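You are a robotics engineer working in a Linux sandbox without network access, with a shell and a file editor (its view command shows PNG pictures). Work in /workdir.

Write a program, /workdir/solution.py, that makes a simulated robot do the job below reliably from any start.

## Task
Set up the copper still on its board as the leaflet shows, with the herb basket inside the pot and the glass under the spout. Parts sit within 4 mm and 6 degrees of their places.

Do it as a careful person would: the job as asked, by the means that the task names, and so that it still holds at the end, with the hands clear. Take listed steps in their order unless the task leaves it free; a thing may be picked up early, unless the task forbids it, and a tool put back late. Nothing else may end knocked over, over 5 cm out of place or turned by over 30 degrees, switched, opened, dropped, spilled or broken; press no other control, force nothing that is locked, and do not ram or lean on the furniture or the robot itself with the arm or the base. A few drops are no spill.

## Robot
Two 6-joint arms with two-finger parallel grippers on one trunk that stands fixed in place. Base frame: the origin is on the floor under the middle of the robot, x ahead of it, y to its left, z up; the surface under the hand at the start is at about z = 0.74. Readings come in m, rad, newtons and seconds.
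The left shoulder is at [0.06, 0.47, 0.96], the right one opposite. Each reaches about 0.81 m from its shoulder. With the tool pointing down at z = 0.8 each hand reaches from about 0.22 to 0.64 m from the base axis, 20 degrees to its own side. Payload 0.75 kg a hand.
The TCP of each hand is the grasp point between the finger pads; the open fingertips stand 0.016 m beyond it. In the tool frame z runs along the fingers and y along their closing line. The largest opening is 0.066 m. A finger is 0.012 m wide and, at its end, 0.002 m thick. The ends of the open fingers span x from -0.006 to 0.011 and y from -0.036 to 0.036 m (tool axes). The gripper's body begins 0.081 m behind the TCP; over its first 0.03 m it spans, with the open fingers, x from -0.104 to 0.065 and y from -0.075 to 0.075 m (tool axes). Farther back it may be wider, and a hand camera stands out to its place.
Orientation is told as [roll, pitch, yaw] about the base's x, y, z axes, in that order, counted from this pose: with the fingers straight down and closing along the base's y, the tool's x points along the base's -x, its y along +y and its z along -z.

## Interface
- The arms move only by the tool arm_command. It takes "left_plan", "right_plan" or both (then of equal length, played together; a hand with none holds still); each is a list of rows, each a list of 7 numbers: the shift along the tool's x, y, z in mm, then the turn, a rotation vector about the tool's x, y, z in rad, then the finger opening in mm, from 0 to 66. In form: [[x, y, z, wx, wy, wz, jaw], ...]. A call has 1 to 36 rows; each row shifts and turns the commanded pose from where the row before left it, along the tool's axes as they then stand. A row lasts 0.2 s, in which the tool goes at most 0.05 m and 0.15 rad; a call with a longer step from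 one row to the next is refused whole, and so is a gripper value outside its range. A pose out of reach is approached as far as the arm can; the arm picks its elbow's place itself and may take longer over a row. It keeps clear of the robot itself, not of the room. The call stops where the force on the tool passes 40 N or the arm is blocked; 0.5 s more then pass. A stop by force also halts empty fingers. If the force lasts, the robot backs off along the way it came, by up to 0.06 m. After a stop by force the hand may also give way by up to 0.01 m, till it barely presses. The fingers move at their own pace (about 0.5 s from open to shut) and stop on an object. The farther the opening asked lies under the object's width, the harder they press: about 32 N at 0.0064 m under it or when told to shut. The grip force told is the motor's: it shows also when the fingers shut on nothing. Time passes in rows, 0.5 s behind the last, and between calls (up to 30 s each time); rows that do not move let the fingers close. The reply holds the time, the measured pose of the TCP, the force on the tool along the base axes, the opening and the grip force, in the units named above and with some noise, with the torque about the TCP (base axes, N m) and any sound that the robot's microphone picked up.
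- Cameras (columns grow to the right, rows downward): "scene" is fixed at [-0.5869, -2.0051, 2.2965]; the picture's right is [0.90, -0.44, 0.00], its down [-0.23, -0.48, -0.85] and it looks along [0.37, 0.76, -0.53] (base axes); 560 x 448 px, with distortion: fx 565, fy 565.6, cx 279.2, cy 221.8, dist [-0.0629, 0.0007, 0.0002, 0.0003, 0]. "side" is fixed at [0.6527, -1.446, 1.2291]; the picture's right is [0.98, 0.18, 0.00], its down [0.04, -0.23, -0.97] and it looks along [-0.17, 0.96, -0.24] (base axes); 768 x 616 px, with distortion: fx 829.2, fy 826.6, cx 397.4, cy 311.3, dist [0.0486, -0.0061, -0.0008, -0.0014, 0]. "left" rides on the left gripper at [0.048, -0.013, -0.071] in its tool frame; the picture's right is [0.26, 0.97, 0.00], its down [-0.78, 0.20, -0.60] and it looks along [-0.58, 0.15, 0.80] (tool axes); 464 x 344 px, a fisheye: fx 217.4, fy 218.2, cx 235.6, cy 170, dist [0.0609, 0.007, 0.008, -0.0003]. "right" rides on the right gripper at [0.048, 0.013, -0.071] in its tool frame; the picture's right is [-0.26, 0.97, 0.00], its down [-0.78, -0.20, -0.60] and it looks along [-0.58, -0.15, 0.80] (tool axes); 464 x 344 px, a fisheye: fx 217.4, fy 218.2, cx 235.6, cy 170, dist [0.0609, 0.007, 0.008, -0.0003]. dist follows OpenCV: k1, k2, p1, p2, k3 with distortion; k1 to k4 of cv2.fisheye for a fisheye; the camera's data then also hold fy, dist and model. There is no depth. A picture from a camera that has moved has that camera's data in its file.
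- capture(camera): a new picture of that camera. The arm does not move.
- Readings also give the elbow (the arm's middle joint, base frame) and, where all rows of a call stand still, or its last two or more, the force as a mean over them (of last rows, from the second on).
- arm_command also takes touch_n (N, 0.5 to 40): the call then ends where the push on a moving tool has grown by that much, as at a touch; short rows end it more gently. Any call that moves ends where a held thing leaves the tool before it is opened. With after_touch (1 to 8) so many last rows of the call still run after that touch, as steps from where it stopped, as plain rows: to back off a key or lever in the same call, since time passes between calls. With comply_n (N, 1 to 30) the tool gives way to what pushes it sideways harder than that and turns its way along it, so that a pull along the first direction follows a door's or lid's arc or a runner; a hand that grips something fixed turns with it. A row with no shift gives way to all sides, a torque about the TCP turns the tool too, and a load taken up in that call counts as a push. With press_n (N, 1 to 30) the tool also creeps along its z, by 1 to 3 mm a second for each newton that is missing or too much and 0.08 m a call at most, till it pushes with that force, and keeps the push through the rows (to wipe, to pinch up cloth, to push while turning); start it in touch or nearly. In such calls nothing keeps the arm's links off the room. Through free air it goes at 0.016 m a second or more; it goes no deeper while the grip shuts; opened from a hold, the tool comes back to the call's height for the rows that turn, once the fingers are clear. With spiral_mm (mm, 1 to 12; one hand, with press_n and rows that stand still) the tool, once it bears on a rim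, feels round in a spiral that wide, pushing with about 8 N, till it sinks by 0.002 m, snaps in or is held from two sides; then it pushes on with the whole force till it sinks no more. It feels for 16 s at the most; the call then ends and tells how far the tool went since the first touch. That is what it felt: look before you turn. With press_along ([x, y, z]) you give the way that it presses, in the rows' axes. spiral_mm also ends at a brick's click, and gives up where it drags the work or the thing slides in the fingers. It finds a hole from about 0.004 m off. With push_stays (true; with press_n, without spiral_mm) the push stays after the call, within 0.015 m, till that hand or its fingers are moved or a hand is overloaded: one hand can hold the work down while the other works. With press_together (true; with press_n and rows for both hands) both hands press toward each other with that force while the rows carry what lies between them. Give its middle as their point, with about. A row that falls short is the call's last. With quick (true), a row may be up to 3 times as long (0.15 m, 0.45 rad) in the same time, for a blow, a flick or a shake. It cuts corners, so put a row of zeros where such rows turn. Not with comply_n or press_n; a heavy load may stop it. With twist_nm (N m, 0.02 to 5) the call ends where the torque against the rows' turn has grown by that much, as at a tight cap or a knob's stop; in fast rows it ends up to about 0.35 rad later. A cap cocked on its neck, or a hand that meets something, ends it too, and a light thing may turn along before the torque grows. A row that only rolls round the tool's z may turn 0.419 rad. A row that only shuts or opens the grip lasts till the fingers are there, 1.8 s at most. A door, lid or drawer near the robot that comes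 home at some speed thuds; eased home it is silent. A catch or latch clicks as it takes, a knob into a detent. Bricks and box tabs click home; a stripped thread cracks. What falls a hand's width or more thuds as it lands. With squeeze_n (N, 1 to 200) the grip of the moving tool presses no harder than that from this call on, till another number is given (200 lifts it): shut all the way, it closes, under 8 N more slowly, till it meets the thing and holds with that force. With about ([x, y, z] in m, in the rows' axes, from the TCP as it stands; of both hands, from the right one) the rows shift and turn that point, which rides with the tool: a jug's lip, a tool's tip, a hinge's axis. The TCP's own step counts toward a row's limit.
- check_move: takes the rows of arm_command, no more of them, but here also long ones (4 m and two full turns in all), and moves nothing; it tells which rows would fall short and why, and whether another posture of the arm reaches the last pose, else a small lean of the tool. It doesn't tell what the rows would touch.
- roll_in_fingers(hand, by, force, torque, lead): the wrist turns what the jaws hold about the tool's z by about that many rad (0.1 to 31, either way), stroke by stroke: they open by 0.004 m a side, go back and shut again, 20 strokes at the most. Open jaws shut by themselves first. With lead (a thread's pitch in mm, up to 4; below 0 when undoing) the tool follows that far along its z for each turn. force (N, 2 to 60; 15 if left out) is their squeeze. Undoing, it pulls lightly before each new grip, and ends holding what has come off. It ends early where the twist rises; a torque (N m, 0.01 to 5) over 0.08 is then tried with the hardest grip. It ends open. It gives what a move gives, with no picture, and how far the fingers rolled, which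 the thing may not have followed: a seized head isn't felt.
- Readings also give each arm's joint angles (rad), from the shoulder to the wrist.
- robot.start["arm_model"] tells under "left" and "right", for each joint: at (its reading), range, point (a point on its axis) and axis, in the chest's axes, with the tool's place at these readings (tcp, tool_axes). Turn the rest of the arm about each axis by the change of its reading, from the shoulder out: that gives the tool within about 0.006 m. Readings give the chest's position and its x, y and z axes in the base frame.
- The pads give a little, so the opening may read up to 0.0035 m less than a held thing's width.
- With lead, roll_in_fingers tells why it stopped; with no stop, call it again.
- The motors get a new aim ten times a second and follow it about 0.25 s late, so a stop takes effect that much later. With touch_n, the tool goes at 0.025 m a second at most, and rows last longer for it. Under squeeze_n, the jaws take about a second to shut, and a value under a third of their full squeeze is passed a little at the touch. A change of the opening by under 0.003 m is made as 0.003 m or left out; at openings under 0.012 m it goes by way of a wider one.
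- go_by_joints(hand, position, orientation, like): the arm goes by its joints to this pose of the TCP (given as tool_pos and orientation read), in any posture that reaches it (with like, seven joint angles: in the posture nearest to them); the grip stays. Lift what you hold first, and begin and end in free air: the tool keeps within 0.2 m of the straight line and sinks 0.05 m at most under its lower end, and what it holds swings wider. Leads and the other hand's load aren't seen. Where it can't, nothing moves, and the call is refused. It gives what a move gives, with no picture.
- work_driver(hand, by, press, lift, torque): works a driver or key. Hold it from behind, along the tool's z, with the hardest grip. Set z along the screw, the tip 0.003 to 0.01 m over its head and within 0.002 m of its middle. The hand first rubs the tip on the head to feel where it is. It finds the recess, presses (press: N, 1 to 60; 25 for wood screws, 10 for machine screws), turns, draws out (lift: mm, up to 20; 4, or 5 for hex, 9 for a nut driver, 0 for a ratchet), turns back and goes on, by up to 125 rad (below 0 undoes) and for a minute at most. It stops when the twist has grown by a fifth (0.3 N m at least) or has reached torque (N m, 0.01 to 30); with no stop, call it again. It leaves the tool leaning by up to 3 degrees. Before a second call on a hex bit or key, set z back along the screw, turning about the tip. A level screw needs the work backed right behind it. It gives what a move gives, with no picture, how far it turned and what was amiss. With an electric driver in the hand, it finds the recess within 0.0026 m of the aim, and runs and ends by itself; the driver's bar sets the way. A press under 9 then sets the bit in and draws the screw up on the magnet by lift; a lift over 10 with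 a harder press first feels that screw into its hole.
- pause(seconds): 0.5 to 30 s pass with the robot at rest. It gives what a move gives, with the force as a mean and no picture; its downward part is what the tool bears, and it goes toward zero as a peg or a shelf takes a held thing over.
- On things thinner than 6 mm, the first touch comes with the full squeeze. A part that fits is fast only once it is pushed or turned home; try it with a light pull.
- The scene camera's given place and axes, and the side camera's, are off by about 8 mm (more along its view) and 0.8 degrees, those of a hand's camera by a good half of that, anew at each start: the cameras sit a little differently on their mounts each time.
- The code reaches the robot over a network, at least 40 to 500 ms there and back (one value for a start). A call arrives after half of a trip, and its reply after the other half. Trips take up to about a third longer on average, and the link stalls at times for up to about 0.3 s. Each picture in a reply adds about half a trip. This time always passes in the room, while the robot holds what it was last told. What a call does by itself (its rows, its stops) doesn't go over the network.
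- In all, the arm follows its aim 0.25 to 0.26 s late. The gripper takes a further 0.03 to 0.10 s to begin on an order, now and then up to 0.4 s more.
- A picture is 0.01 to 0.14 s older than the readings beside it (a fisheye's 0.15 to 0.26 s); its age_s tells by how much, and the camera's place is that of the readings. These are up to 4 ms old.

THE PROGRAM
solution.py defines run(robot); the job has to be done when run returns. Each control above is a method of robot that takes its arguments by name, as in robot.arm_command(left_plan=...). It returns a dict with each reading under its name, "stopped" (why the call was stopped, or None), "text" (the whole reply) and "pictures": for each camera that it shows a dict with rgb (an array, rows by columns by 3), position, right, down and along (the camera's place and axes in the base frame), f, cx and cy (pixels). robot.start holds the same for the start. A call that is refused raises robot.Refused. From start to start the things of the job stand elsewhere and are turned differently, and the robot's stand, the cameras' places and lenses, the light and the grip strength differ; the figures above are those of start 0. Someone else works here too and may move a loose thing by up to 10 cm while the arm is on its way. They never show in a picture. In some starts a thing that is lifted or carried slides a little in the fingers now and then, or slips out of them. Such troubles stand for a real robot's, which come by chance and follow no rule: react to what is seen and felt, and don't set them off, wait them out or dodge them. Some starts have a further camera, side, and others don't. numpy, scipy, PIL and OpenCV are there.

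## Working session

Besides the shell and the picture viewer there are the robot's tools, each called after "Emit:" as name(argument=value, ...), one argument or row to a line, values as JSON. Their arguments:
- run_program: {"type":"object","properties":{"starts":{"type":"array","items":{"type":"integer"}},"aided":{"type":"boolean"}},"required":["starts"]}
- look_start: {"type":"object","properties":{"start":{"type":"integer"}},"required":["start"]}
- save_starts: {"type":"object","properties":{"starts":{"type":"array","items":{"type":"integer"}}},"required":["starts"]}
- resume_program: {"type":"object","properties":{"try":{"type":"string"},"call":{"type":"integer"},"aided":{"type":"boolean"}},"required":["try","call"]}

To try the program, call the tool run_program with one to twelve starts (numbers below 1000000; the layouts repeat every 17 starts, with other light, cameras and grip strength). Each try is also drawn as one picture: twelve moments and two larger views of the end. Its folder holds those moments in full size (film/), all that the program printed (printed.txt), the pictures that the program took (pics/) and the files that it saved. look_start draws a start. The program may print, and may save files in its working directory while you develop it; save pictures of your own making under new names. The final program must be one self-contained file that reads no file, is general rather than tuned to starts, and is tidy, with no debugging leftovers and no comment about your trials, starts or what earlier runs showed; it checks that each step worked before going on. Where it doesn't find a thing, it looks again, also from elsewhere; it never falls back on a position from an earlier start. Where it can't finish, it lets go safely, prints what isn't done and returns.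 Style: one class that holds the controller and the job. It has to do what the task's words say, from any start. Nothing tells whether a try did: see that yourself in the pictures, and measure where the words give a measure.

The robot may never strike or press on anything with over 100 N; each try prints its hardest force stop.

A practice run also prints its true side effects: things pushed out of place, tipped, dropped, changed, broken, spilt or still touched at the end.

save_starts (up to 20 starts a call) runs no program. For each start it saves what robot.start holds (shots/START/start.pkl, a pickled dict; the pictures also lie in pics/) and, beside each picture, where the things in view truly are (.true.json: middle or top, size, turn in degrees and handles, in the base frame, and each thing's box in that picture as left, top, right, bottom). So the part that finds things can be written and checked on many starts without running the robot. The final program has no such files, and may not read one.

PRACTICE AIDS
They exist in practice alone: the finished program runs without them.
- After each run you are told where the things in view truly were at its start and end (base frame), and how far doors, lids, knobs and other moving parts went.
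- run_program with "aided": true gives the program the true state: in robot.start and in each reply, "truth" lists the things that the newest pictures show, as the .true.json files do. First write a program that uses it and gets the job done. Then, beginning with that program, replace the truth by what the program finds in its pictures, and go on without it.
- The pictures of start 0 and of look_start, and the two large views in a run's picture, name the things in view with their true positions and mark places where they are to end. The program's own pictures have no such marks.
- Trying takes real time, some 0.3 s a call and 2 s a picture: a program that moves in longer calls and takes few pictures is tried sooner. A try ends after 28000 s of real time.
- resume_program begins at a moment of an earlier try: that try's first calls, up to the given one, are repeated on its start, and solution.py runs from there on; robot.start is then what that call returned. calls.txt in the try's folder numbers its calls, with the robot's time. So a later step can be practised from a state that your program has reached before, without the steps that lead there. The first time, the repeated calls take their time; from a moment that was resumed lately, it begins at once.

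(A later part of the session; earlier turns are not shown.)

```bash
cd /workdir; wc -l src/*; cat src/5_grasps.py; cat dev/z12.py
```

```text
   292 src/1_geometry.py
    88 src/2_parts.py
   159 src/3_arm.py
   269 src/4_vision.py
   196 src/5_grasps.py
   267 src/6a_belief.py
   219 src/6b_find.py
   200 src/6c_move.py
   215 src/6d_plan.py
   504 src/6e_job.py
  2409 total


# ---------------------------------------------------------------- grasps and viewpoints

PAD = np.array([3, 0, 9]) * MM  # where in the tool frame a part is gripped
BACK_OFF = 0.05
HOVER = 0.018
LEAST_RELEASE = 0.005  # the least by which the fingers open to let go
GRAZE = -0.0025  # the shapes are generous, so this much overlap will do as a last resort
STOPOVER_COST = 2.0
TABLE_EDGE = 0.22
AZIMUTHS = np.arange(0, 360, 7.5) * DEG
FINE_TURNS = np.arange(0, 360, 3.75) * DEG
TILTS = np.arange(-15, 91, 7.5) * DEG
RESCUE = 1.5  # the cost of a grasp that is meant for a part that has fallen over


def grasp_at(point, axes):
    return frame(np.array(point) * MM, axes) @ frame(-PAD)


def upright_grasps(height, width, cost=0.0, round_part=True, azimuths=AZIMUTHS, tilts=TILTS):
    """Grasps on an upright cylinder. Those of one kind are the same grasp if the part is turned."""
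    return [(grasp_at((0, 0, height), aimed(azimuth, tilt)), width, (height, tilt, round_part or azimuth), cost)
            for azimuth in azimuths for tilt in tilts]


def rescue_grasps(height, width):
    """Grasps on a cylinder from its side and from its foot."""
    return upright_grasps(height, width, RESCUE, azimuths=AZIMUTHS[::2], tilts=np.arange(60, 181, 15) * DEG)


def ring_grasps(radius, height, width, tilts=TILTS):
    """Grasps across the wall of a ring that stands on three legs."""
    return [(grasp_at((radius * np.cos(angle), radius * np.sin(angle), height), aimed(angle + side * np.pi / 2, tilt)),
             width, (tilt, side, i % (len(AZIMUTHS) // 3)), min(0.5 * tilt ** 2, RESCUE))
            for i, angle in enumerate(AZIMUTHS) for side in (1, -1) for tilt in tilts]


def rim_grasps(radius, height, width):
    """Grasps on the upper and lower face of a ring, from outside."""
    on_edge = [rotation([0, 0, side * np.pi / 2]) for side in (1, -1)]
    return [(grasp_at((radius * np.cos(angle), radius * np.sin(angle), height),
                      aimed(angle + np.pi + slant * DEG, np.pi / 2) @ roll), width, (slant, k, i % 8, "rim"), RESCUE)
            for i, angle in enumerate(AZIMUTHS[::2]) for slant in (-35, 0, 35) for k, roll in enumerate(on_edge)]


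def bar_grasps(point, slope, width, cost):
    """Grasps on a bar that runs along x and rises by `slope` degrees."""
    bar, grasps = np.array([np.cos(slope * DEG), 0, np.sin(slope * DEG)]), []
    for azimuth in AZIMUTHS[::2]:
        for tilt in TILTS[TILTS > 0]:
            along = aimed(azimuth, tilt)[:, 2]
            for side in (1, -1):
                closing = side * unit(np.cross(along, bar))
                if abs(along @ bar) < 0.93:
                    grasps.append((grasp_at(point, np.c_[np.cross(closing, along), closing, along]), width,
                                   (tilt, azimuth, side, point[0]), cost + 0.4 * (along @ bar) ** 2))
    return grasps


def tippings(radius, angle):
    """A round foot tipped over its edge, in eight directions."""
    edge = frame([radius * MM, 0, 0])
    tipped = edge @ frame(axes=rotation([0, angle * DEG, 0])) @ inverse(edge)
    return [spin(way) @ tipped @ spin(-way) for way in np.arange(8) * np.pi / 4]


def part(name, grasps, mass, centre, support, seat, entry, leads=((0, 0, 0),), play=8, tips=(), release=-1):
    """A part goes `entry` deep into its seat, its `leads` first, and is let go `release` above it.

    Each finger stands `play` off before it shuts. Where there is no room for the hand, the part may be let go in one
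    of the poses `tips`, from which it rights itself.
    """
    frames, widths, kinds, costs = zip(*grasps)
    index = {kind: i for i, kind in enumerate(dict.fromkeys(kinds))}
    widths = np.array(widths) * MM
    return SimpleNamespace(
        name=name, frames=np.array(frames), width=widths, opening=np.minimum(widths + 2 * play * MM, OPEN),
        kind=np.array([index[kind] for kind in kinds]), cost=np.array(costs, float), checked=False, mass=mass,
        centre=np.array(centre) * MM, support=support, seat=np.array(seat) * MM, entry=entry * MM,
        leads=np.array(leads) * MM, tips=[np.eye(4), *tips], release=release * MM)


PARTS = {entry.name: entry for entry in [  # in the order of the leaflet
    part("burner", upright_grasps(20, 47.8) + upright_grasps(24, 47.8, 0.5) + rescue_grasps(10, 47.8),
         0.08, (0, 0, 15), "board", (*POT_AT, 18), 6, play=6),
    part("trivet", ring_grasps(46, 60.5, 8) + ring_grasps(46, 57, 8, np.radians([120, 150, 180]))
         + rim_grasps(46, 60.2, 11.6),
         0.12, (0, 0, 52), "board", (*POT_AT, 18), 8, [(*leg, 0) for leg in LEGS]),
    part("pot", upright_grasps(93, 53) + rescue_grasps(95, 53), 0.25, (0, 0, 42), "trivet", (0, 0, 58), 8),
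    part("basket", upright_grasps(57, 14) + rescue_grasps(17, 46.4), 0.03, (0, 0, 25), "pot", (0, 0, 66), 38),
    part("head", upright_grasps(92, 21) + rescue_grasps(94, 21), 0.12, (0, 0, 42), "pot", (0, 0, 92), 13.5),
    part("glass", upright_grasps(44, 41.2) + upright_grasps(51, 42, 0.3, azimuths=FINE_TURNS) + rescue_grasps(12, 37.6),
         0.04, (0, 0, 24), "board", (*GLASS_AT, 18), 6, play=6, tips=tippings(18, 8) + tippings(18, 13)),
    part("cooler", upright_grasps(90, 17.8, round_part=False),
         0.25, (0, -2, 35), "board", (*COOLER_AT, 100), 16, [(0, 20, 0), (0, -20, 0)]),
    part("pipe", bar_grasps((52, 0, 116.8), -7, 13.2, 0) + bar_grasps((28, 0, 116), 10, 13.9, 0.7)
         + bar_grasps((85, 0, 107.1), -22, 12.3, 0.7) + bar_grasps((125, 0, 84.8), -38, 11.2, 3 * RESCUE)
         + upright_grasps(84, 29.4, 2 * RESCUE, False, np.radians([60, 75, 90, 105, 120, 240, 255, 270, 285, 300]),
                          np.arange(15, 136, 15) * DEG),
         0.07, (55, 0, 92), "head", (0, 0, 12), 17, [(0, 0, 74.5), (PIPE_SPAN, 0, 0)]),
    part("thermometer", upright_grasps(36.5, 34) + rescue_grasps(12, 4.4),
         0.02, (0, 0, 35), "pipe", (0, 0, 116), 20, play=6, release=2),  # pressed down, it would tip over in its socket
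]}
# What has to come off before a part can be moved.
COVERS = {"burner": ["trivet"], "trivet": ["pot"], "pot": ["head", "basket"], "basket": ["head"], "head": ["pipe"],
          "cooler": ["pipe"], "pipe": ["thermometer"]}


def backed(tool, distance=BACK_OFF):
    return tool @ frame(-UP * distance)


def same_turns(name):
    """The turns about its upright that leave a part as it is."""
    return [spin(angle) for angle in (np.arange(0, 6.28, PERIOD[name]) if name in PERIOD else FINE_TURNS)]


def best_of_kind(name, costs):
    """For each grasp, the least cost among those of its kind."""
    kinds = PARTS[name].kind
    least = np.full(kinds.max() + 1, np.inf)
    np.minimum.at(least, kinds, costs)
    return least[kinds]


def graspable(name):
    """A part's grasps, with those ruled out in which the hand would meet the part itself."""
    grasps, cloud = PARTS[name], SHAPES[name].cloud
    if not grasps.checked:
        for i, tool in enumerate(grasps.frames):
            way_in = [hand_room(backed(tool, back), grasps.opening[i], cloud) for back in (0, 0.012, 0.025)]
            if hand_room(tool, grasps.width[i] + 4 * MM, cloud) < 0 or min(way_in) < 2 * MM:
                grasps.cost[i] = np.inf
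        grasps.checked = True
    return grasps


def free_air(points, fence=0.70):
    """The least distance of points from the table, the robot's platform and the leaflet's stand."""
    x, y, z = points.T
    leaflet = np.maximum(0.87 * (fence + 0.55 * (z - TABLE) - x), np.abs(y) - 0.42)
    return min(z.min() - TABLE, np.maximum(x - 0.22, z - 0.91).min(), leaflet.min(), 0.84 - x.max())


def free_spots(name, scene):
    """Points on the table with room for a part."""
    radius = np.abs([SHAPES[name].low[:2], SHAPES[name].high[:2]]).max() * (0.75 if name == "pipe" else 1)
    spots = np.mgrid[0.3:0.67:0.02, -0.44:0.45:0.02, TABLE:1:1].reshape(3, -1).T
    clear = cKDTree(scene[:, :2]).query(spots[:, :2])[0] - radius
    return spots[(clear > 0.015) & (spots[:, 0] - radius > TABLE_EDGE + 0.01)]


def fall_cost(name, pose):
    """What it is worth to keep a part low and away from the table's edge, in case it slips."""
    x, _, z = apply(pose, middle_of(name))
    return 4 * max(z - 0.88, 0) + 7 * max(TABLE_EDGE + 0.22 - x, 0)


def arm_cloud(hand, tool, width, step=3):
    """Points on the surface of a whole arm."""
    chain = linkage(hand, joints_for(hand, tool))
    links = np.r_[np.linspace(SHOULDER[hand], chain.elbow, 12), np.linspace(chain.elbow, chain.wrist, 16)]
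    around = unit(np.delete(np.indices((3, 3, 3)).reshape(3, -1).T - 1.0, 13, 0)) * LINK_RADIUS
    return np.concatenate([(links[:, None] + around).reshape(-1, 3)]
                          + [apply(pose, model.cloud[::step]) for model, pose in hand_pieces(tool, width)])


def room(hand, tool, width, scene, load=None):
    """The least distance of a hand, its forearm and its load (a shape and its pose in the hand) from all else."""
    least = min(hand_room(tool, width, scene), free_air(apply(tool, finger_corners(width)), 0.8),
                free_air(apply(tool, PALM_CORNERS)))
    high = scene[scene[:, 2] > 0.9]
    if len(high):
        chain = linkage(hand, joints_for(hand, tool))
        along = chain.wrist - chain.elbow
        nearest = chain.elbow + np.outer(np.clip((high - chain.elbow) @ along / FOREARM ** 2, 0, 1.05), along)
        least = min(least, np.linalg.norm(high - nearest, axis=1).min() - LINK_RADIUS)
    if load:
        model, pose = load[0], tool @ load[1]
        local = apply(inverse(pose), scene)
        local = local[((local > model.low - 0.03) & (local < model.high + 0.03)).all(1)]
        least = min(least, distance_to(model, local).min(initial=0.03), free_air(apply(pose, model.cloud[::4]), 0.8))
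    return least


def viewpoints(mount, target, distances):
    """Tool frames from which the camera has a target over the fingers, and the ways in which it then looks."""
    axes = np.array([aimed(azimuth, tilt) for azimuth in AZIMUTHS[::2] for tilt in TILTS[2::2]])
    rays = [mount[:3, :3] @ unit(np.array([side, up, 1])) for side, up in ((-0.5, -0.62), (0, -0.4), (0.5, -0.62))]
    axes, ways = np.tile(axes, (len(rays), 1, 1)), np.concatenate([axes @ ray for ray in rays])
    tools = np.tile(np.eye(4), (len(distances), len(axes), 1, 1))
    tools[..., :3, :3] = axes
    tools[..., :3, 3] = target - np.multiply.outer(distances, ways) - axes @ mount[:3, 3]
    return tools.reshape(-1, 4, 4), np.tile(ways, (len(distances), 1)), np.repeat(distances, len(axes))
from q2 import *
run,tag,call,n=sys.argv[1:5]
B=state(run,tag); P=load(run,call).d['poses'][n]; B.believe(n,P,spread(1,1)); print(n,P[:3,3],'axis',P[:3,2])
part=graspable(n); scene=B.clouds([n])
for h in HANDS:
    T=P@part.frames
    r=part.cost+B.reach_costs(h,n,T,HOVER); c=B.hold_costs(h,n,(part.frames,part.opening,part.cost),P,HOVER,scene)
    print(h,len(c),'self-free',np.isfinite(part.cost).sum(),'strain',np.isfinite(part.cost+B.strains(h,T)).sum(),'reach',np.isfinite(r).sum(),'room',np.isfinite(c).sum())
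    for i in np.argsort(c)[:min(4,np.isfinite(c).sum())]: print('   ',c[i].round(1),'part tilt',tl(part.frames[i]),'world',tl(T[i]),B.postures(h,T[i]))
    for i in np.argsort(r)[:min(4,np.isfinite(r).sum())]: print('  r',r[i].round(1),'part tilt',tl(part.frames[i]),'world',tl(T[i]),B.postures(h,T[i]),round(room(h,T[i],part.opening[i],scene)*1e3,1))
    if not np.isfinite(r).any():
        Q=B.postures(h,T); ok=np.isfinite(part.cost)
        for i in np.argsort(-Q[:,2]*ok)[:4]: print('  q',tl(T[i]),Q[i],round(room(h,T[i],part.opening[i],scene)*1e3,1))
try: print(B.best_grasp(n))
except Failure as e: print(e)
```

```bash
cd /workdir; cat src/6e_job.py
```

```text
    # ------------------------------------------------------------ looking for things

    def free_hands(self, point):
        """The empty hands, the nearest to a point first."""
        return sorted((hand for hand in HANDS if not self.load_of(hand)),
                      key=lambda hand: np.linalg.norm(SHOULDER[hand] - point))

    def tour(self, repeat=0):
        """Takes pictures all over the table with the empty hands; each repeat does so from other places."""
        views, hands = [], self.free_hands(SHOULDER["left"])
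        self.jaw.update(dict.fromkeys(hands, OPEN))
        for hand in HANDS:
            self.park(hand)
        for hand in hands:
            for x, y, z, azimuth, tilt in SURVEY:
                place = (np.array([x, y, z]) + repeat * SURVEY_SHIFT) * [1, SIDE[hand], 1]
                tool = frame(place, aimed(azimuth * SIDE[hand] * DEG, tilt * DEG))
                with suppress(Failure):
                    if room(hand, tool, OPEN, self.scene(hand)) > 0.025:
                        self.travel(hand, tool)
                        views.append(self.look(hand) if self.anchor else self.picture(hand))
            self.park(hand)
        return views

    def survey(self):
        for repeat in range(3):
            views = self.tour(repeat)
            middle = [view for hand in HANDS for view in [view for view in views if view.hand == hand][:3]]
            with suppress(Failure):
                return self.make_sense(views, middle)
        raise Impasse("the board is nowhere to be seen")

    def lose(self, name):
        """Drops a part from the known ones; its last pose tells where to look for it."""
        if name in self.anchor:
            if name in self.unproven:
                self.mirages[name].append(self.pose(name)[:3, 3])
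            if name not in self.unproven or name not in self.last_seen:
                self.last_seen[name] = self.pose(name)
            del self.anchor[name]
            self.held_by.pop(name, None)
            self.done.discard(name)

    def look_round(self, name):
        """Looks for a part round its last place, from more and more sides, and stays above where it may be."""
        model, views = SHAPES[name], []
        centre = np.r_[apply(self.last_seen[name], middle_of(name))[:2], TABLE]
        radius = np.linalg.norm((model.high - model.low)[:2]) / 2
        area = np.mgrid[-0.3:0.3:0.012, -0.3:0.3:0.012, 0:1].reshape(3, -1).T
        self.unsafe = centre + UP * model.high[2] + area[np.linalg.norm(area, axis=1) < 0.11 + radius]
        hands = self.free_hands(centre)
        for round_of_looks in ((hands[0],) * 3, (hands[0], hands[-1], hands[-1])):
            for hand in round_of_looks:
                with suppress(Failure):
                    self.park(OTHER[hand])
                    views.append(self.watch(hand, centre, [], [view.way for view in views], dip=0.9,
                                            distances=0.8 * radius + np.array([0.22, 0.27, 0.33, 0.39])))
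            self.search([name], views, centre, fallen=True)
            if name in self.anchor:
                break
        self.unsafe = area[:0]
        return views

    def find_again(self, name):
        """Looks for a part round the spot where it was last seen, and then everywhere."""
        self.searches[name] += 1
        views = self.look_round(name) if name in self.last_seen else []
        if name not in self.anchor or len(self.mirages[name]) % 3 == 2:
            self.anchor.pop(name, None)
            views += self.tour(self.searches[name] - 1)
            self.replay(views, list(self.anchor))
            self.search([name], views, fallen=True)
        if name in self.anchor:
            self.replay(views, [name])
            self.searches[name] = 0

    def take_stock(self):
        """Sees to it that all things on the table are where they are thought to be."""
        suspects = self.suspects()
        for hand in HANDS if suspects else ():
            with suppress(Failure):
                self.withdraw(hand)
        for name in suspects:
            self.suspicion[name] = 0
            if name in self.done and "board" not in suspects:
                self.inspect(name, self.free_hands(self.pose(name)[:3, 3])[:1])
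            else:
                self.lose(name)
        for name in COLOUR_OF:
            while name not in self.anchor and self.searches[name] < (1 if name in ("holder", "rest") else 2):
                self.find_again(name)

    def check_scene(self):
        for name in self.suspects():
            raise Failure(f"the {name} seems to have moved")

    def make_out_spout(self):
        """Looks at the cooler from all sides until it is clear where its spout points."""
        views = []
        while self.clarity["cooler"] < 15:
            supports = [view.fits["cooler"].support for view in views if "cooler" in view.fits]
            if len(views) == 6 or len(views) >= 2 and max(supports, default=0) < 0.4:
                raise Lost("cooler")
            middle = apply(self.pose("cooler"), UP * 0.03)
            ways = [view.way for view in views]
            views.append(self.watch(self.free_hands(middle)[0], middle, ["cooler"], ways, dip=0.7))
            pose, self.clarity["cooler"] = self.best_turn("cooler", self.pose("cooler"), views)
            self.believe("cooler", pose, self.resting_doubt("cooler", pose, 2, 4))

    def sees(self, hand, name):
        fit = self.look(hand).fits.get(name)
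        return bool(fit and fit.good)

    def confirm(self, hand, name):
        """Makes sure that a part is where it is thought to be, or near it. One in the fingers is still there."""
        for shift, turn in [(0, 0), (4, 4)] + [(8, 15), (4, 25)] * (name in self.held_by):
            self.loosen(name, self.play_of(name, shift, turn) * (shift > 0))
            if self.sees(hand, name):
                return
        if name not in self.held_by or self.is_empty(self.held_by[name], name):
            raise Lost(name)

    def inspect(self, name, hands):
        """Makes sure of a part's pose from where the hands are, or else from other places."""
        if any([self.sees(hand, name) for hand in hands]):
            return
        ways, top = [], apply(self.pose(name), UP * SHAPES[name].high[2] * 0.7)
        self.loosen(name, spread(3, 3))
        for hand in (*hands, *hands):
            with suppress(Failure):
                view = self.watch(hand, top, [name], ways)
                ways.append(view.way)
                if name in view.fits and view.fits[name].good:
                    return
        raise Lost(name)

    def play_of(self, name, shift, turn):
        """The covariance of a part that may have shifted and turned by so many mm and degrees."""
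        if name not in self.held_by:
            return self.resting_doubt(name, self.pose(name), shift, turn)
        about_pads = carried(frame(-PAD) @ self.own_pose(name))
        return about_pads @ spread([shift, 0.3 * shift, shift], [0.4 * turn, turn, 0.4 * turn]) @ about_pads.T

    # ------------------------------------------------------------ handling

    def approach(self, hand, name, grasp):
        """Brings the open fingers round a part, looking again at each step."""
        afar = raised(backed(self.pose(name) @ grasp, 0.09), 0.03)
        if np.isfinite(self.strains(hand, afar)) and room(hand, afar, self.jaw[hand], self.scene(hand)) > 0.02:
            self.travel(hand, afar)
            self.confirm(hand, name)
        self.travel(hand, backed(self.pose(name) @ grasp))
        self.confirm(hand, name)
        self.check_scene()
        outside = self.tool(hand)
        try:
            for back, tolerance in ((0.024, 2 * MM), (0, 1.2 * MM)):
                self.settle(hand, backed(self.pose(name) @ grasp, back), tolerance)
                self.confirm(hand, name)
            if np.linalg.norm(gap(self.tool(hand), self.pose(name) @ grasp)[:3]) > 1.5 * MM:
                self.settle(hand, self.pose(name) @ grasp, MM)
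        except Failure:
            self.glide(hand, outside)
            raise

    def pick(self, hand, name, index):
        """Takes a part from the table, from its seat or from the other hand."""
        part, giver, lift = PARTS[name], self.held_by.get(name), self.lift_for(name)
        if not giver:
            self.park(OTHER[hand])
        self.jaw[hand], self.attempt = part.opening[index], (hand, self.pose(name) @ part.frames[index])
        self.approach(hand, name, part.frames[index])
        in_hand = inverse(self.tool(hand)) @ self.pose(name)
        self.set_jaw(hand, 0)
        if not -7 * MM < self.width[hand] - part.width[index] < 3 * MM:
            self.set_jaw(hand, part.opening[index])
            self.glide(hand, backed(self.tool(hand)))
            raise Failure(f"the fingers did not close on the {name}")
        self.believe(name, in_hand, spread(0.5, 0.5), hand)
        if giver:
            self.set_jaw(giver, self.release_opening(giver))
            self.glide(giver, backed(self.tool(giver)))
        else:
            self.glide(hand, raised(self.tool(hand), lift), learn=False)
        self.loosen(name, self.play_of(name, 1.5, 5))
        self.confirm(hand, name)

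    def is_empty(self, hand, name):
        return self.width[hand] < max(0.3 * PARTS[name].width.min(), 2 * MM)

    def check_hold(self, hand, name):
        """Finds out how a part sits in the fingers after a move."""
        if self.is_empty(hand, name):
            raise Lost(name)
        self.loosen(name, self.play_of(name, 0.5, 1.5))
        self.confirm(hand, name)

    def lined_up(self, name, target):
        """The pose of a held part that has its leads where they are at the target; it may keep a small lean."""
        pose, leads = self.pose(name), PARTS[name].leads
        if name == "thermometer" or lean(inverse(target) @ pose) > 2 * DEG:
            return target
        now, wanted = apply(pose, leads), apply(target, leads)
        a, b = ((points - points.mean(0))[:, :2] @ [1, 1j] for points in (now, wanted))
        return frame(wanted.mean(0)) @ spin(np.angle((b * a.conj()).sum())) @ frame(-now.mean(0)) @ pose

    def offset(self, name, target):
        """How far a part's leads are beside their places at the target, and how far above them."""
        misses = apply(self.pose(name), PARTS[name].leads) - apply(target, PARTS[name].leads)
        return np.linalg.norm(misses[:, :2], axis=1).max(), misses[:, 2].max()

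    def bring(self, hand, name, pose, tolerance):
        """Brings a held part to a pose; its height matters less than its place."""
        tool = pose @ inverse(self.own_pose(name))
        if not np.isfinite(self.strains(hand, tool, -0.03)):
            raise Failure(f"the {hand} arm does not reach far enough with the {name}")
        for _ in range(4):
            self.glide(hand, tool)
            beside, over = self.offset(name, pose)
            if beside < tolerance and abs(over) < 2.5 * tolerance * self.unsteadiness(hand):
                break
        self.loosen(name, self.play_of(name, 0.1, 0.3))

    def insert(self, hand, name, turn):
        """Lowers a held part into its seat while the other hand's camera watches."""
        part = PARTS[name]
        subjects = [name, part.support] + ["cooler"] * (name == "pipe")
        distances = (0.13,) * (name in ("basket", "thermometer")) + (0.17, 0.21, 0.26, 0.32)

        def above(height):
            return raised(self.seat(name) @ turn, height)

        self.travel(hand, above(part.entry + HOVER) @ inverse(self.own_pose(name)))
        self.check_hold(hand, name)
        mouth = apply(above(part.entry + 0.004), part.leads).mean(0)
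        last = above(0) @ inverse(self.own_pose(name))
        ways, drift = [], np.zeros(3)
        for attempt in range(4):
            self.check_scene()
            ways.append(self.watch(OTHER[hand], mouth, subjects, ways[-1:], [last, backed(last)], distances).way)
            self.check_scene()
            if lean(inverse(above(0)) @ self.pose(name)) > 12 * DEG:
                raise Failure(f"the {name} has turned in the fingers")
            hover = 4 * MM * self.unsteadiness(hand) if attempt else 9 * MM
            self.bring(hand, name, above(part.entry + hover), MM)
            self.look(hand)
            if attempt and self.line_up(hand, name, subjects, above):
                if self.lower(hand, name, above, drift):
                    return self.let_go(hand, name, self.seat(name)[2, 3])
                miss = (apply(self.pose(name), part.leads) - apply(above(0), part.leads)).mean(0)
                drift[:2] += 0.5 * miss[:2] * min(1, 4 * MM / np.linalg.norm(miss[:2]))
                self.glide(hand, raised(self.tool(hand), 0.007 - self.offset(name, above(part.entry))[1]), 0.3, False)
                self.loosen(name, self.play_of(name, 1, 6))
                self.check_hold(hand, name)
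        raise Failure(f"the {name} does not go into its seat")

    def line_up(self, hand, name, subjects, above):
        """Brings a part right over its seat; tells whether the watching camera bears that out."""
        entry, hover = PARTS[name].entry, 3 * MM * self.unsteadiness(hand)
        for tolerance in np.array([0.8, 0.8, 0.9, 1.1, 1.3, 1.5]) * MM:
            fits = self.look(OTHER[hand]).fits
            unsure = [subject for subject in subjects if subject in fits and fits[subject].support < UNSURE]
            beside, over = self.offset(name, above(entry))
            for subject in unsure:
                self.loosen(subject, self.play_of(subject, 2, 5))
            if not unsure:
                if beside < tolerance and over < 1.8 * hover:
                    break
                self.bring(hand, name, self.lined_up(name, above(entry + hover)), tolerance - 0.1 * MM)
            self.look(hand)
        return not unsure

    def lower(self, hand, name, above, drift):
        """Lowers a part step by step, aiming off against the arm's drift; tells whether it went down to its seat."""
        part = PARTS[name]
        heights = part.entry - np.array([6, 12, 25]) * MM
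        for height in [*heights[heights > 3 * MM], part.release]:
            goal = frame(-drift) @ self.lined_up(name, above(height))
            self.glide(hand, goal @ inverse(self.own_pose(name)), 0.2, learn=False)
            target = above(max(height, 0))
            held_up = self.offset(name, target)[1] > 2.5 * MM
            self.loosen(name, self.play_of(name, 1, 5 if held_up else 1))
            looks = [self.look(camera).fits for camera in (hand, OTHER[hand])]
            pushed = max((fits[part.support].support for fits in looks if part.support in fits), default=1) < UNSURE
            beside, over = self.offset(name, target)
            askew = lean(inverse(target) @ self.pose(name))
            lag = 3.5 if height == part.release else 7.5 if height < 6 * MM else 4.5  # deep in its seat it may rub
            if pushed or beside > 2.8 * MM or over > lag * MM or askew > 5 * DEG:
                return False
        return True

    def let_go(self, hand, name, height):
        """Opens the fingers and backs off; a part that is about upright comes to stand at that height."""
        pose = self.pose(name)
        unrest = spread(1.5, 4 if name == "thermometer" or lean(pose) > 5 * DEG else [1, 1, 2])
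        if lean(pose) < 0.3:
            pose = frame([*pose[:2, 3], height]) @ spin(heading(pose))
        self.set_jaw(hand, self.release_opening(hand))
        self.believe(name, pose, unrest)
        self.look(hand)
        self.glide(hand, backed(self.tool(hand)))
        self.loosen(name, unrest / 2)

    def set_down(self, hand, name, pose):
        """Stands a held part on the table."""
        self.travel(hand, raised(pose, HOVER) @ inverse(self.own_pose(name)))
        self.check_hold(hand, name)
        self.bring(hand, name, raised(pose, 0.005), MM)
        self.look(hand)
        self.glide(hand, self.lined_up(name, pose) @ inverse(self.own_pose(name)), 0.2, learn=False)
        self.let_go(hand, name, pose[2, 3])
        self.inspect(name, [hand])

    def put_away(self, hand, name):
        """Puts a held part on a free spot of the table, lying if it cannot stand."""
        scene, grip = self.clouds(), inverse(self.own_pose(name))
        lying = {"pipe": [[np.pi / 2, 0, 0], [-np.pi / 2, 0, 0]], "thermometer": [[63 * DEG, 0, 0]]}
        rests = [laid(name, turn) @ same for turn in lying.get(name, [np.zeros(3)]) for same in same_turns(name)[::8]]
        poses = np.array([frame([*spot[:2], 0]) @ spin(angle) @ rest for spot in free_spots(name, scene)[::3]
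                          for angle in np.arange(0, 6.28, 0.5) for rest in rests]).reshape(-1, 4, 4)
        costs = self.reach_costs(hand, name, poses @ grip, HOVER)
        for i in np.argsort(costs)[:min(np.isfinite(costs).sum(), 3000):10]:
            if room(hand, poses[i] @ grip, self.release_opening(hand), scene) > 2 * MM:
                return self.set_down(hand, name, poses[i])
        raise Failure(f"there is no room for the {name}")

    def lay_off(self, hand, name):
        """Lowers a held part straight onto whatever is under it, and lets go."""
        tool, scene, load = self.tool(hand), self.scene(hand), (SHAPES[name], self.own_pose(name))
        while room(hand, tool, self.width[hand], scene, load) > MM:
            tool = raised(tool, -MM)
        with suppress(Failure):
            self.glide(hand, tool, 0.3, learn=False)
        self.let_go(hand, name, (tool @ load[1])[2, 3])

    def give_way(self, hand, name):
        """After a stop under a heavy load: asks less of the shoulder from now on, and stands a low part down."""
        torque = shoulder_torques(hand, self.tool(hand), PARTS[name].mass)
        if torque > EASY_TORQUE:
            self.easy_torque[hand] = min(self.easy_torque[hand], torque - 1)
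            if self.pose(name)[2, 3] < TABLE + 0.016:
                self.lay_off(hand, name)

    def withdraw(self, hand):
        """Takes a hand up and out of the way; an empty one opens first."""
        if not self.load_of(hand):
            self.set_jaw(hand, max(self.jaw[hand], self.release_opening(hand)))
        above = [tool for tool in self.escapes(hand, self.tool(hand)) if tool[2, 3] < 1.05]
        if above and self.tool(hand)[2, 3] < 0.92:
            with suppress(Failure):
                self.travel(hand, max(above, key=lambda tool: tool[2, 3]))
        self.park(hand)

    def deliver(self, name):
        """Takes a held part to its seat, or as far as a stopover."""
        hand = self.held_by[name]
        self.park(OTHER[hand])
        holds = self.present_holds(name)
        way = self.best_way(name, {hand: holds})
        turn = way.tip @ same_turns(name)[way.hold]
        self.attempt = hand, (self.seat(name) if way.stopover is None else way.stopover) @ way.tip @ holds[0][way.hold]
        if way.stopover is None:
            self.insert(hand, name, turn)
            self.inspect(name, [hand, OTHER[hand]])
        elif way.stopover[2, 3] < TABLE + 0.02:
            self.set_down(hand, name, way.stopover @ turn)
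        else:
            self.travel(hand, way.stopover @ holds[0][way.hold])
            self.check_hold(hand, name)
            self.pick(*self.best_grasp(name))

    def is_home(self, name):
        """Whether a part sits in its seat; one that did so is allowed for the unrest of its estimate."""
        if name in self.held_by or name not in self.anchor or not self.has_seat(name):
            return False
        seat, pose = self.seat(name), self.pose(name)
        turn = wrapped(heading(pose) - heading(seat), PERIOD[name]) if name in PERIOD else 0
        shift, angle = (5.5 * MM, 6 * DEG) if name in self.done else (3.5 * MM, 3.5 * DEG)
        return np.linalg.norm(pose[:3, 3] - seat[:3, 3]) < shift and max(abs(turn), lean(pose)) < angle

    def next_part(self):
        """The first part of the leaflet that is not in its place; one in the fingers goes first."""
        self.done = {name for name in PARTS if self.is_home(name)}
        return next((name for name in [*self.held_by, *PARTS] if name not in self.done), None)

    def topmost(self, name):
        """The part that has to come off first if this one is to be moved."""
        for cover in COVERS.get(name, ()):
            height = self.pose(cover)[2, 3] - TABLE if cover in self.anchor else 0
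            if height > 0.12 or height > 0.015 and self.is_near_seat(cover):
                return self.topmost(cover)
        return name

    def measure(self, name):
        """Takes a part's pose anew, from two sides."""
        middle, ways = apply(self.pose(name), middle_of(name)), []
        self.loosen(name, spread(2, 2))
        for hand in self.free_hands(middle):
            with suppress(Failure):
                ways.append(self.watch(hand, middle, [name], ways).way)

    def find_grasp(self, name):
        """Plans how to take a part; if there is no way, looks closer, and then searches for the part anew."""
        with suppress(Failure):
            return self.best_grasp(name)
        self.measure(name)
        try:
            return self.best_grasp(name)
        except Failure:
            self.unproven.add(name)
            self.lose(name)
            raise

    def advance(self, name):
        """Does the next thing that brings a part nearer to its seat."""
        self.take_stock()
        if name not in self.anchor or not self.has_seat(name):
            raise Impasse(f"the {name} or its seat is nowhere to be seen")
        if name not in self.held_by and self.topmost(name) != name:
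            self.measure(name)
        if name != self.next_part():
            return
        if name in self.held_by:
            in_turn = self.done >= set(list(PARTS)[:list(PARTS).index(name)])
            return self.deliver(name) if in_turn else self.put_away(self.held_by[name], name)
        name = self.topmost(name)
        if name == "cooler":
            self.make_out_spout()
        self.pick(*self.find_grasp(name))

    def review(self):
        """Looks at the finished still from both sides."""
        for name in PARTS:
            self.loosen(name, spread(0.7, 0.7))
        for hand in HANDS:
            self.park(OTHER[hand])
            middle = apply(self.pose("board"), UP * 0.15)
            ways = []
            for _ in range(2):
                ways.append(self.watch(hand, middle, ["pipe", "glass"], ways, distances=(0.28, 0.34, 0.4), dip=0.4).way)
        self.take_stock()

    def recover(self, failure):
        """After a failed step: draws empty hands back, and notes what has gone missing."""
        if self.attempt:
            self.shunned[self.attempt[0]].append(self.attempt[1])
        lost = [failure.name] if isinstance(failure, Lost) and failure.name not in self.held_by else []
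        for name, hand in list(self.held_by.items()):
            self.set_jaw(hand, 0)
            if self.is_empty(hand, name):
                self.lose(name)
            elif isinstance(failure, Stopped) and failure.hand == hand:
                with suppress(Failure):
                    self.give_way(hand, name)
        for hand in HANDS:
            if not self.load_of(hand):
                with suppress(Failure):
                    self.withdraw(hand)
        for name in lost:
            self.lose(name)

    def assemble(self):
        """Works through the leaflet until a last look finds all parts in their places."""
        steps, reviewed = Counter(), False
        while True:
            name, self.attempt = self.next_part(), None
            steps[name] += 1
            if name is None and (reviewed or steps[name] > 4):
                return
            if steps[name] > MOST_STEPS + 3 * (name in self.held_by):
                raise Impasse(f"the {name} cannot be brought to its place")
            try:
                self.advance(name) if name else self.review()
                reviewed = name is None
            except Failure as failure:
                print(f"Trouble with the {name or 'last look'}: {failure}")
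                self.recover(failure)

    def finish(self):
        """Puts down what is still held, takes the hands away and tells what is not done."""
        for name, hand in list(self.held_by.items()):
            for way in (self.put_away, self.put_away, self.lay_off):
                with suppress(Failure, self.robot.Refused):
                    if name in self.held_by:
                        way(hand, name)
        for hand in HANDS:
            with suppress(Failure, self.robot.Refused):
                self.withdraw(hand)
        undone = [name for name in PARTS if not self.is_home(name)]
        print("Not in place: " + ", ".join(undone) if undone else "The still is set up.")

    def build(self):
        try:
            self.take_control()
            self.survey()
            self.assemble()
        except (Impasse, Failure, self.robot.Refused) as reason:
            print(f"Giving up: {reason}")
        self.finish()


def run(robot):
    StillBuilder(robot).build()
```

```bash
cd /workdir; cat src/6d_plan.py; cat dev/lg.sh; grep -n "no hand" runs/031_start131/log.txt | head -3; ls runs/031_start131/st | tail -30 | tr '\n' ' '
```

```text
    # ------------------------------------------------------------ planning

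    def has_seat(self, name):
        return PARTS[name].support in self.anchor and (name != "pipe" or "cooler" in self.anchor)

    def seat(self, name):
        """Where a part belongs, by the places of the parts that bear it."""
        part = PARTS[name]
        support = self.pose(part.support)
        if name != "pipe":
            return frame(apply(support, part.seat + UP * part.entry) - UP * part.entry) @ spin(heading(support))
        top, inlet = (apply(self.pose(below), UP * SHAPES[below].high[2]) for below in ("head", "cooler"))
        span = inlet - top
        height = top[2] - SHAPES["head"].high[2] + part.seat[2]
        return frame([*(top + 0.3 * span)[:2], height]) @ spin(np.arctan2(span[1], span[0])) @ frame(
            [-0.3 * PIPE_SPAN * MM, 0, 0])

    def is_near_seat(self, name):
        return self.has_seat(name) and np.linalg.norm(self.pose(name)[:3, 3] - self.seat(name)[:3, 3]) < 0.03

    def bearing_costs(self, hand, name, tools):
        """How awkward it is to bear a part at tool frames; far out, the shoulder can hardly lift it."""
        overload = shoulder_torques(hand, tools, PARTS[name].mass) - self.easy_torque[hand]
        return self.strains(hand, tools) + 4 * np.maximum(overload, 0) ** 2

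    def reach_costs(self, hand, name, tools, lift):
        return (self.bearing_costs(hand, name, tools) + 0.4 * self.strains(hand, raised(tools, lift), -0.04)
                + 0.2 * self.strains(hand, backed(tools), -0.04))

    def hold_costs(self, hand, name, holds, pose, lift, scene):
        """Adds to the costs of holds on a part what it takes to reach it at a pose, to lift it, and to back off."""
        frames, openings, costs = holds
        tools = pose @ frames
        costs = costs + self.reach_costs(hand, name, tools, lift)
        for failed in self.shunned[hand]:
            costs += 1.5 * np.exp(-((tools - failed) ** 2 * [3, 3, 3, 300]).sum((1, 2)))
        scene = scene[(np.linalg.norm(scene - pose[:3, 3], axis=1) < 0.36) | (scene[:, 2] > 0.9)]
        for i in np.flatnonzero(np.isfinite(costs)):
            clear = np.inf
            for tool in (tools[i], backed(tools[i], 0.02), backed(tools[i]), raised(tools[i], lift)):
                if clear > GRAZE:
                    clear = min(clear, room(hand, tool, openings[i], scene))
            costs[i] += 2.5 * max(1 - clear / 0.016, 0) ** 2 + 2 * (clear < 2 * MM) + 8 * (clear <= 0)
            if clear <= GRAZE:
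                costs[i] = np.inf
        return costs

    def seat_costs(self, hand, name, holds, scene):
        """For each hold, what it takes to seat a part with it, and how the part is tipped for that."""
        costs = []
        for tip in PARTS[name].tips:
            if not costs or costs[0].min() > 3:
                costs.append(7 * lean(tip) + self.hold_costs(hand, name, holds, self.seat(name) @ tip,
                                                             PARTS[name].entry + HOVER, scene))
        return np.min(costs, 0), np.array(PARTS[name].tips)[np.argmin(costs, 0)]

    def present_holds(self, name):
        """The hold that a hand has on a part, for each turn that leaves the part as it is."""
        frames = np.array([turn @ inverse(self.own_pose(name)) for turn in same_turns(name)])
        return frames, np.full(len(frames), self.width[self.held_by[name]] + LEAST_RELEASE), np.zeros(len(frames))

    def release_opening(self, hand):
        """How wide the fingers may open where they are."""
        scene = self.scene(hand, [self.load_of(hand)])
        openings = np.minimum(self.width[hand] + np.array([0.014, 0.011, 0.008, LEAST_RELEASE]), OPEN)
        rooms = [min(hand_room(self.tool(hand), wide, scene), 2.5 * MM) for wide in openings]
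        return openings[np.argmax(rooms)]

    def is_toppled(self, name):
        return lean(self.pose(name)) > 35 * DEG

    def stopovers(self, name, scene):
        """Poses at which a part can change hands: on the free table if it stands safely, or in the air."""
        turns = [spin(angle) for angle in turns_of(name, 15 * DEG)] if name in PERIOD else [np.eye(4)]
        poses, unsteady = [], name in ("pipe", "thermometer")
        if not unsteady:
            spots = free_spots(name, scene)
            poses = [frame(spot) @ turn for spot in spots[::len(spots) * len(turns) // 1200 + 1] for turn in turns]
        if self.is_toppled(name):
            turns += [spin(way) @ frame(axes=rotation([0, tilt * DEG, 0]))
                      for way in AZIMUTHS[::6] for tilt in (45, 90)]
        if unsteady or self.is_toppled(name):
            tree = cKDTree(scene)
            middles = product((0.33, 0.42, 0.51, 0.58), (-0.22, -0.11, 0, 0.11, 0.22), (0.88, 0.95, 1.03))
            aloft = [frame(middle) @ turn @ frame(-middle_of(name)) for middle in middles for turn in turns]
            poses += [pose for pose in aloft if tree.query(apply(pose, SHAPES[name].cloud[::9]))[0].min() > 0.06]
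        return poses

    def handover_cost(self, name, pose, giver, holds, giving, taking):
        """The best pair of holds that keeps two hands apart: its cost and the giver's hold."""
        part, taker = PARTS[name], OTHER[giver]
        best = np.inf, 0
        for i in np.argsort(giving)[:40]:
            if giving[i] + taking.min() >= best[0]:
                break
            arm = arm_cloud(giver, pose @ holds[0][i], holds[1][i], 1)
            for j in np.argsort(taking)[:80]:
                if giving[i] + taking[j] >= best[0]:
                    break
                clear = min(hand_room(backed(pose @ part.frames[j], back), part.opening[j], arm) for back in (0, 0.03))
                if clear > 4 * MM:
                    best = min(best, (giving[i] + taking[j] + 1.5 * max(1 - clear / 0.014, 0) ** 2, i))
        return best

    def best_way(self, name, holds):
        """Chooses a hand and one of its holds, and the stopover that the part needs on its way, if any."""
        scene, seat = self.clouds([name]), self.seat(name)
        best = SimpleNamespace(cost=np.inf)
        for hand in holds:
            costs, tips = self.seat_costs(hand, name, holds[hand], scene)
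            hold = costs.argmin()
            if costs[hold] < best.cost:
                best = SimpleNamespace(cost=costs[hold], hand=hand, hold=hold, tip=tips[hold], stopover=None)
        if best.cost < STOPOVER_COST + 0.3:
            return best
        part, onward = graspable(name), {}
        for hand in HANDS:
            placing = self.seat_costs(hand, name, (part.frames, part.width + LEAST_RELEASE, part.cost), scene)[0]
            if self.is_toppled(name):  # once it is in a common grasp, it may stop over again
                placing = np.minimum(placing, np.where(part.cost < RESCUE, part.cost + 2 * STOPOVER_COST, np.inf))
            onward[hand] = part.frames, part.opening, best_of_kind(name, placing)

        def least(hand, frames, _, costs, pose):
            usable = np.isfinite(costs)
            return (costs[usable] + self.bearing_costs(hand, name, pose @ frames[usable])).min(initial=np.inf)

        ranked = []
        for pose in self.stopovers(name, scene):
            aloft = pose[2, 3] > TABLE + 0.02
            second = {hand: least(hand, *onward[hand], pose) for hand in HANDS}
            for giver in holds:
                taker = OTHER[giver] if aloft else min(HANDS, key=second.get)
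                near = 0.1 * np.linalg.norm(pose[:3, 3] - seat[:3, 3]) + 0.2 * lean(pose)
                cost = least(giver, *holds[giver], pose) + second[taker] + near + aloft * fall_cost(name, pose)
                ranked.append((cost, len(ranked), pose, giver, taker))
        for rank, (cost, _, pose, giver, taker) in enumerate(sorted(ranked)[:40]):
            if cost + STOPOVER_COST >= best.cost or rank >= 8 and np.isfinite(best.cost):
                break
            giving = self.hold_costs(giver, name, holds[giver], pose, HOVER, scene)
            taking = self.hold_costs(taker, name, onward[taker], pose, HOVER, scene)
            cost, hold = giving.min() + taking.min(), giving.argmin()
            if pose[2, 3] > TABLE + 0.02:
                cost, hold = self.handover_cost(name, pose, giver, holds[giver], giving, taking)
                cost += fall_cost(name, pose)
            if cost + STOPOVER_COST < best.cost:
                best = SimpleNamespace(cost=cost + STOPOVER_COST, hand=giver, hold=hold, tip=np.eye(4), stopover=pose)
        if not np.isfinite(best.cost):
            raise Failure(f"no hand can bring the {name} to its place")
        return best

    def best_grasp(self, name):
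        """The hand and the grasp with which to take a part, from the table or from the other hand."""
        part, pose, giver = graspable(name), self.pose(name), self.held_by.get(name)
        scene = self.clouds([name])
        if giver:
            scene = np.r_[scene, arm_cloud(giver, self.tool(giver), self.width[giver] + LEAST_RELEASE, 1)]
        holds, lift = (part.frames, part.opening, part.cost), 0 if giver else self.lift_for(name)
        taking = {hand: self.hold_costs(hand, name, holds, pose, lift, scene) for hand in HANDS if hand != giver}
        way = self.best_way(name, {hand: (part.frames, part.width + LEAST_RELEASE, best_of_kind(name, costs))
                                   for hand, costs in taking.items()})
        return way.hand, name, np.where(part.kind == part.kind[way.hold], taking[way.hand], np.inf).argmin()

    def lift_for(self, name):
        """How far a part has to rise to come free of what it stands in."""
        return HOVER + (PARTS[name].entry if self.is_near_seat(name) or name == "pipe" else 0)

    def watch(self, hand, target, subjects, earlier=(), keep_clear=(), distances=(0.17, 0.21, 0.26, 0.32), dip=0.5):
        """Brings a camera to where it sees parts round a target well, across the earlier lines of sight, and looks."""
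        self.jaw[hand] = OPEN
        tools, ways, distance = viewpoints(self.mount(hand), target, np.array(distances))
        travel = np.linalg.norm((self.postures(hand, tools) - self.joints[hand]) * [1, 1, 1, 0.3, 0.3, 0.3], axis=1)
        costs = self.strains(hand, tools, 0.05) + 6 * distance + 1.5 * (np.arcsin(-ways[:, 2]) - dip) ** 2
        costs += 0.15 * travel
        for way in earlier:
            costs += 2 * (unit(ways[:, :2]) @ unit(way[:2])) ** 2 + 2 * np.exp(10 * (ways @ way - 1))
        if not subjects:  # a search needs the whole picture round the target
            costs -= 8 * (ways * (tools @ self.mount(hand))[:, :3, 2]).sum(1)
        other = OTHER[hand]
        scene = np.concatenate([self.scene(hand)] + [arm_cloud(other, tool, OPEN) for tool in keep_clear])
        marks = {}
        for name in subjects:
            cloud = apply(self.pose(name), SHAPES[name].cloud)
            marks[name] = cloud[np.argsort(np.linalg.norm(cloud - target, axis=1))[:240:10]]
        if subjects[:1] == ["cooler"]:
            marks["spout"] = apply(self.pose("cooler"), SPOUT_BACK)
            costs += (ways @ self.pose("cooler")[:3, 0]) ** 2
        screens = [(name, SHAPES[name], inverse(self.pose(name))) for name in self.anchor] + [
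            (None, model, inverse(pose)) for model, pose in hand_pieces(self.tool(other), self.width[other])]

        def hidden(name, tool):
            eye = (tool @ self.mount(hand))[:3, 3]
            fingers = [(None, model, inverse(pose)) for model, pose in hand_pieces(tool, OPEN)[1:]]
            return np.any([blocked(model, apply(back, eye), apply(back, marks[name]))
                           for screen, model, back in screens + fingers
                           if screen not in subjects or name == "spout"], 0).mean()

        choices, waiting = [], list(np.argsort(costs)[:np.isfinite(costs).sum()][:500])
        for margin in [0.02] * 4 + [0.012] * 6:
            while waiting and len(choices) < 40 and costs[waiting[0]] < min(choices, default=[np.inf])[0]:
                i = waiting.pop(0)
                if room(hand, tools[i], OPEN, scene) > 0.024:
                    choices.append((costs[i] + 4 * max((hidden(name, tools[i]) for name in marks), default=0), i))
            if not choices:
                break
            choices.sort()
            i = choices.pop(0)[1]
            stages = self.route(hand, tools[i], margin)
            with suppress(Failure):
                if stages:
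                    self.drive(hand, stages, 1.0 if margin > 0.015 else 0.75)
                    view = self.look(hand)
                    view.way = ways[i]
                    return view
        raise Failure(f"the {hand} camera finds no place to look from")
#!/bin/bash
# lg.sh RUN from to [keep-regex]
grep -v "!! None" /workdir/runs/$1/log.txt | awk -v a=$2 -v b=$3 '$1>=a && $1<=b' | python3 -c "
import sys,re
keep=sys.argv[1].split(',')
for l in sys.stdin:
    if ' look ' in l:
        h,*r=l.rstrip().split(' | '); w=h.split(); l=' '.join(w[:1]+w[3:4]+[x for x in w[4:] if not re.match(r'[a-z]{3,4}\??\d',x) or x[:3] in keep])+' '+' '.join(r)
    print(l.rstrip().replace('   ',' ')[:170])
" "$4"
159:233 t506   FAIL in advance Failure('no hand can bring the basket to its place')
176:250 t560   FAIL in advance Failure('no hand can bring the basket to its place')
214:310 t725   FAIL in advance Failure('no hand can bring the basket to its place')
c192.pkl c215.pkl c222.pkl c239.pkl c256.pkl c315.pkl c332.pkl c349.pkl c409.pkl c426.pkl c443.pkl c46.pkl c503.pkl c520.pkl c537.pkl c55.pkl c596.pkl c613.pkl c630.pkl c690.pkl c707.pkl c724.pkl c76.pkl c783.pkl c800.pkl c96.pkl drives.pkl end.pkl pot.pkl trivet.pkl 
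```

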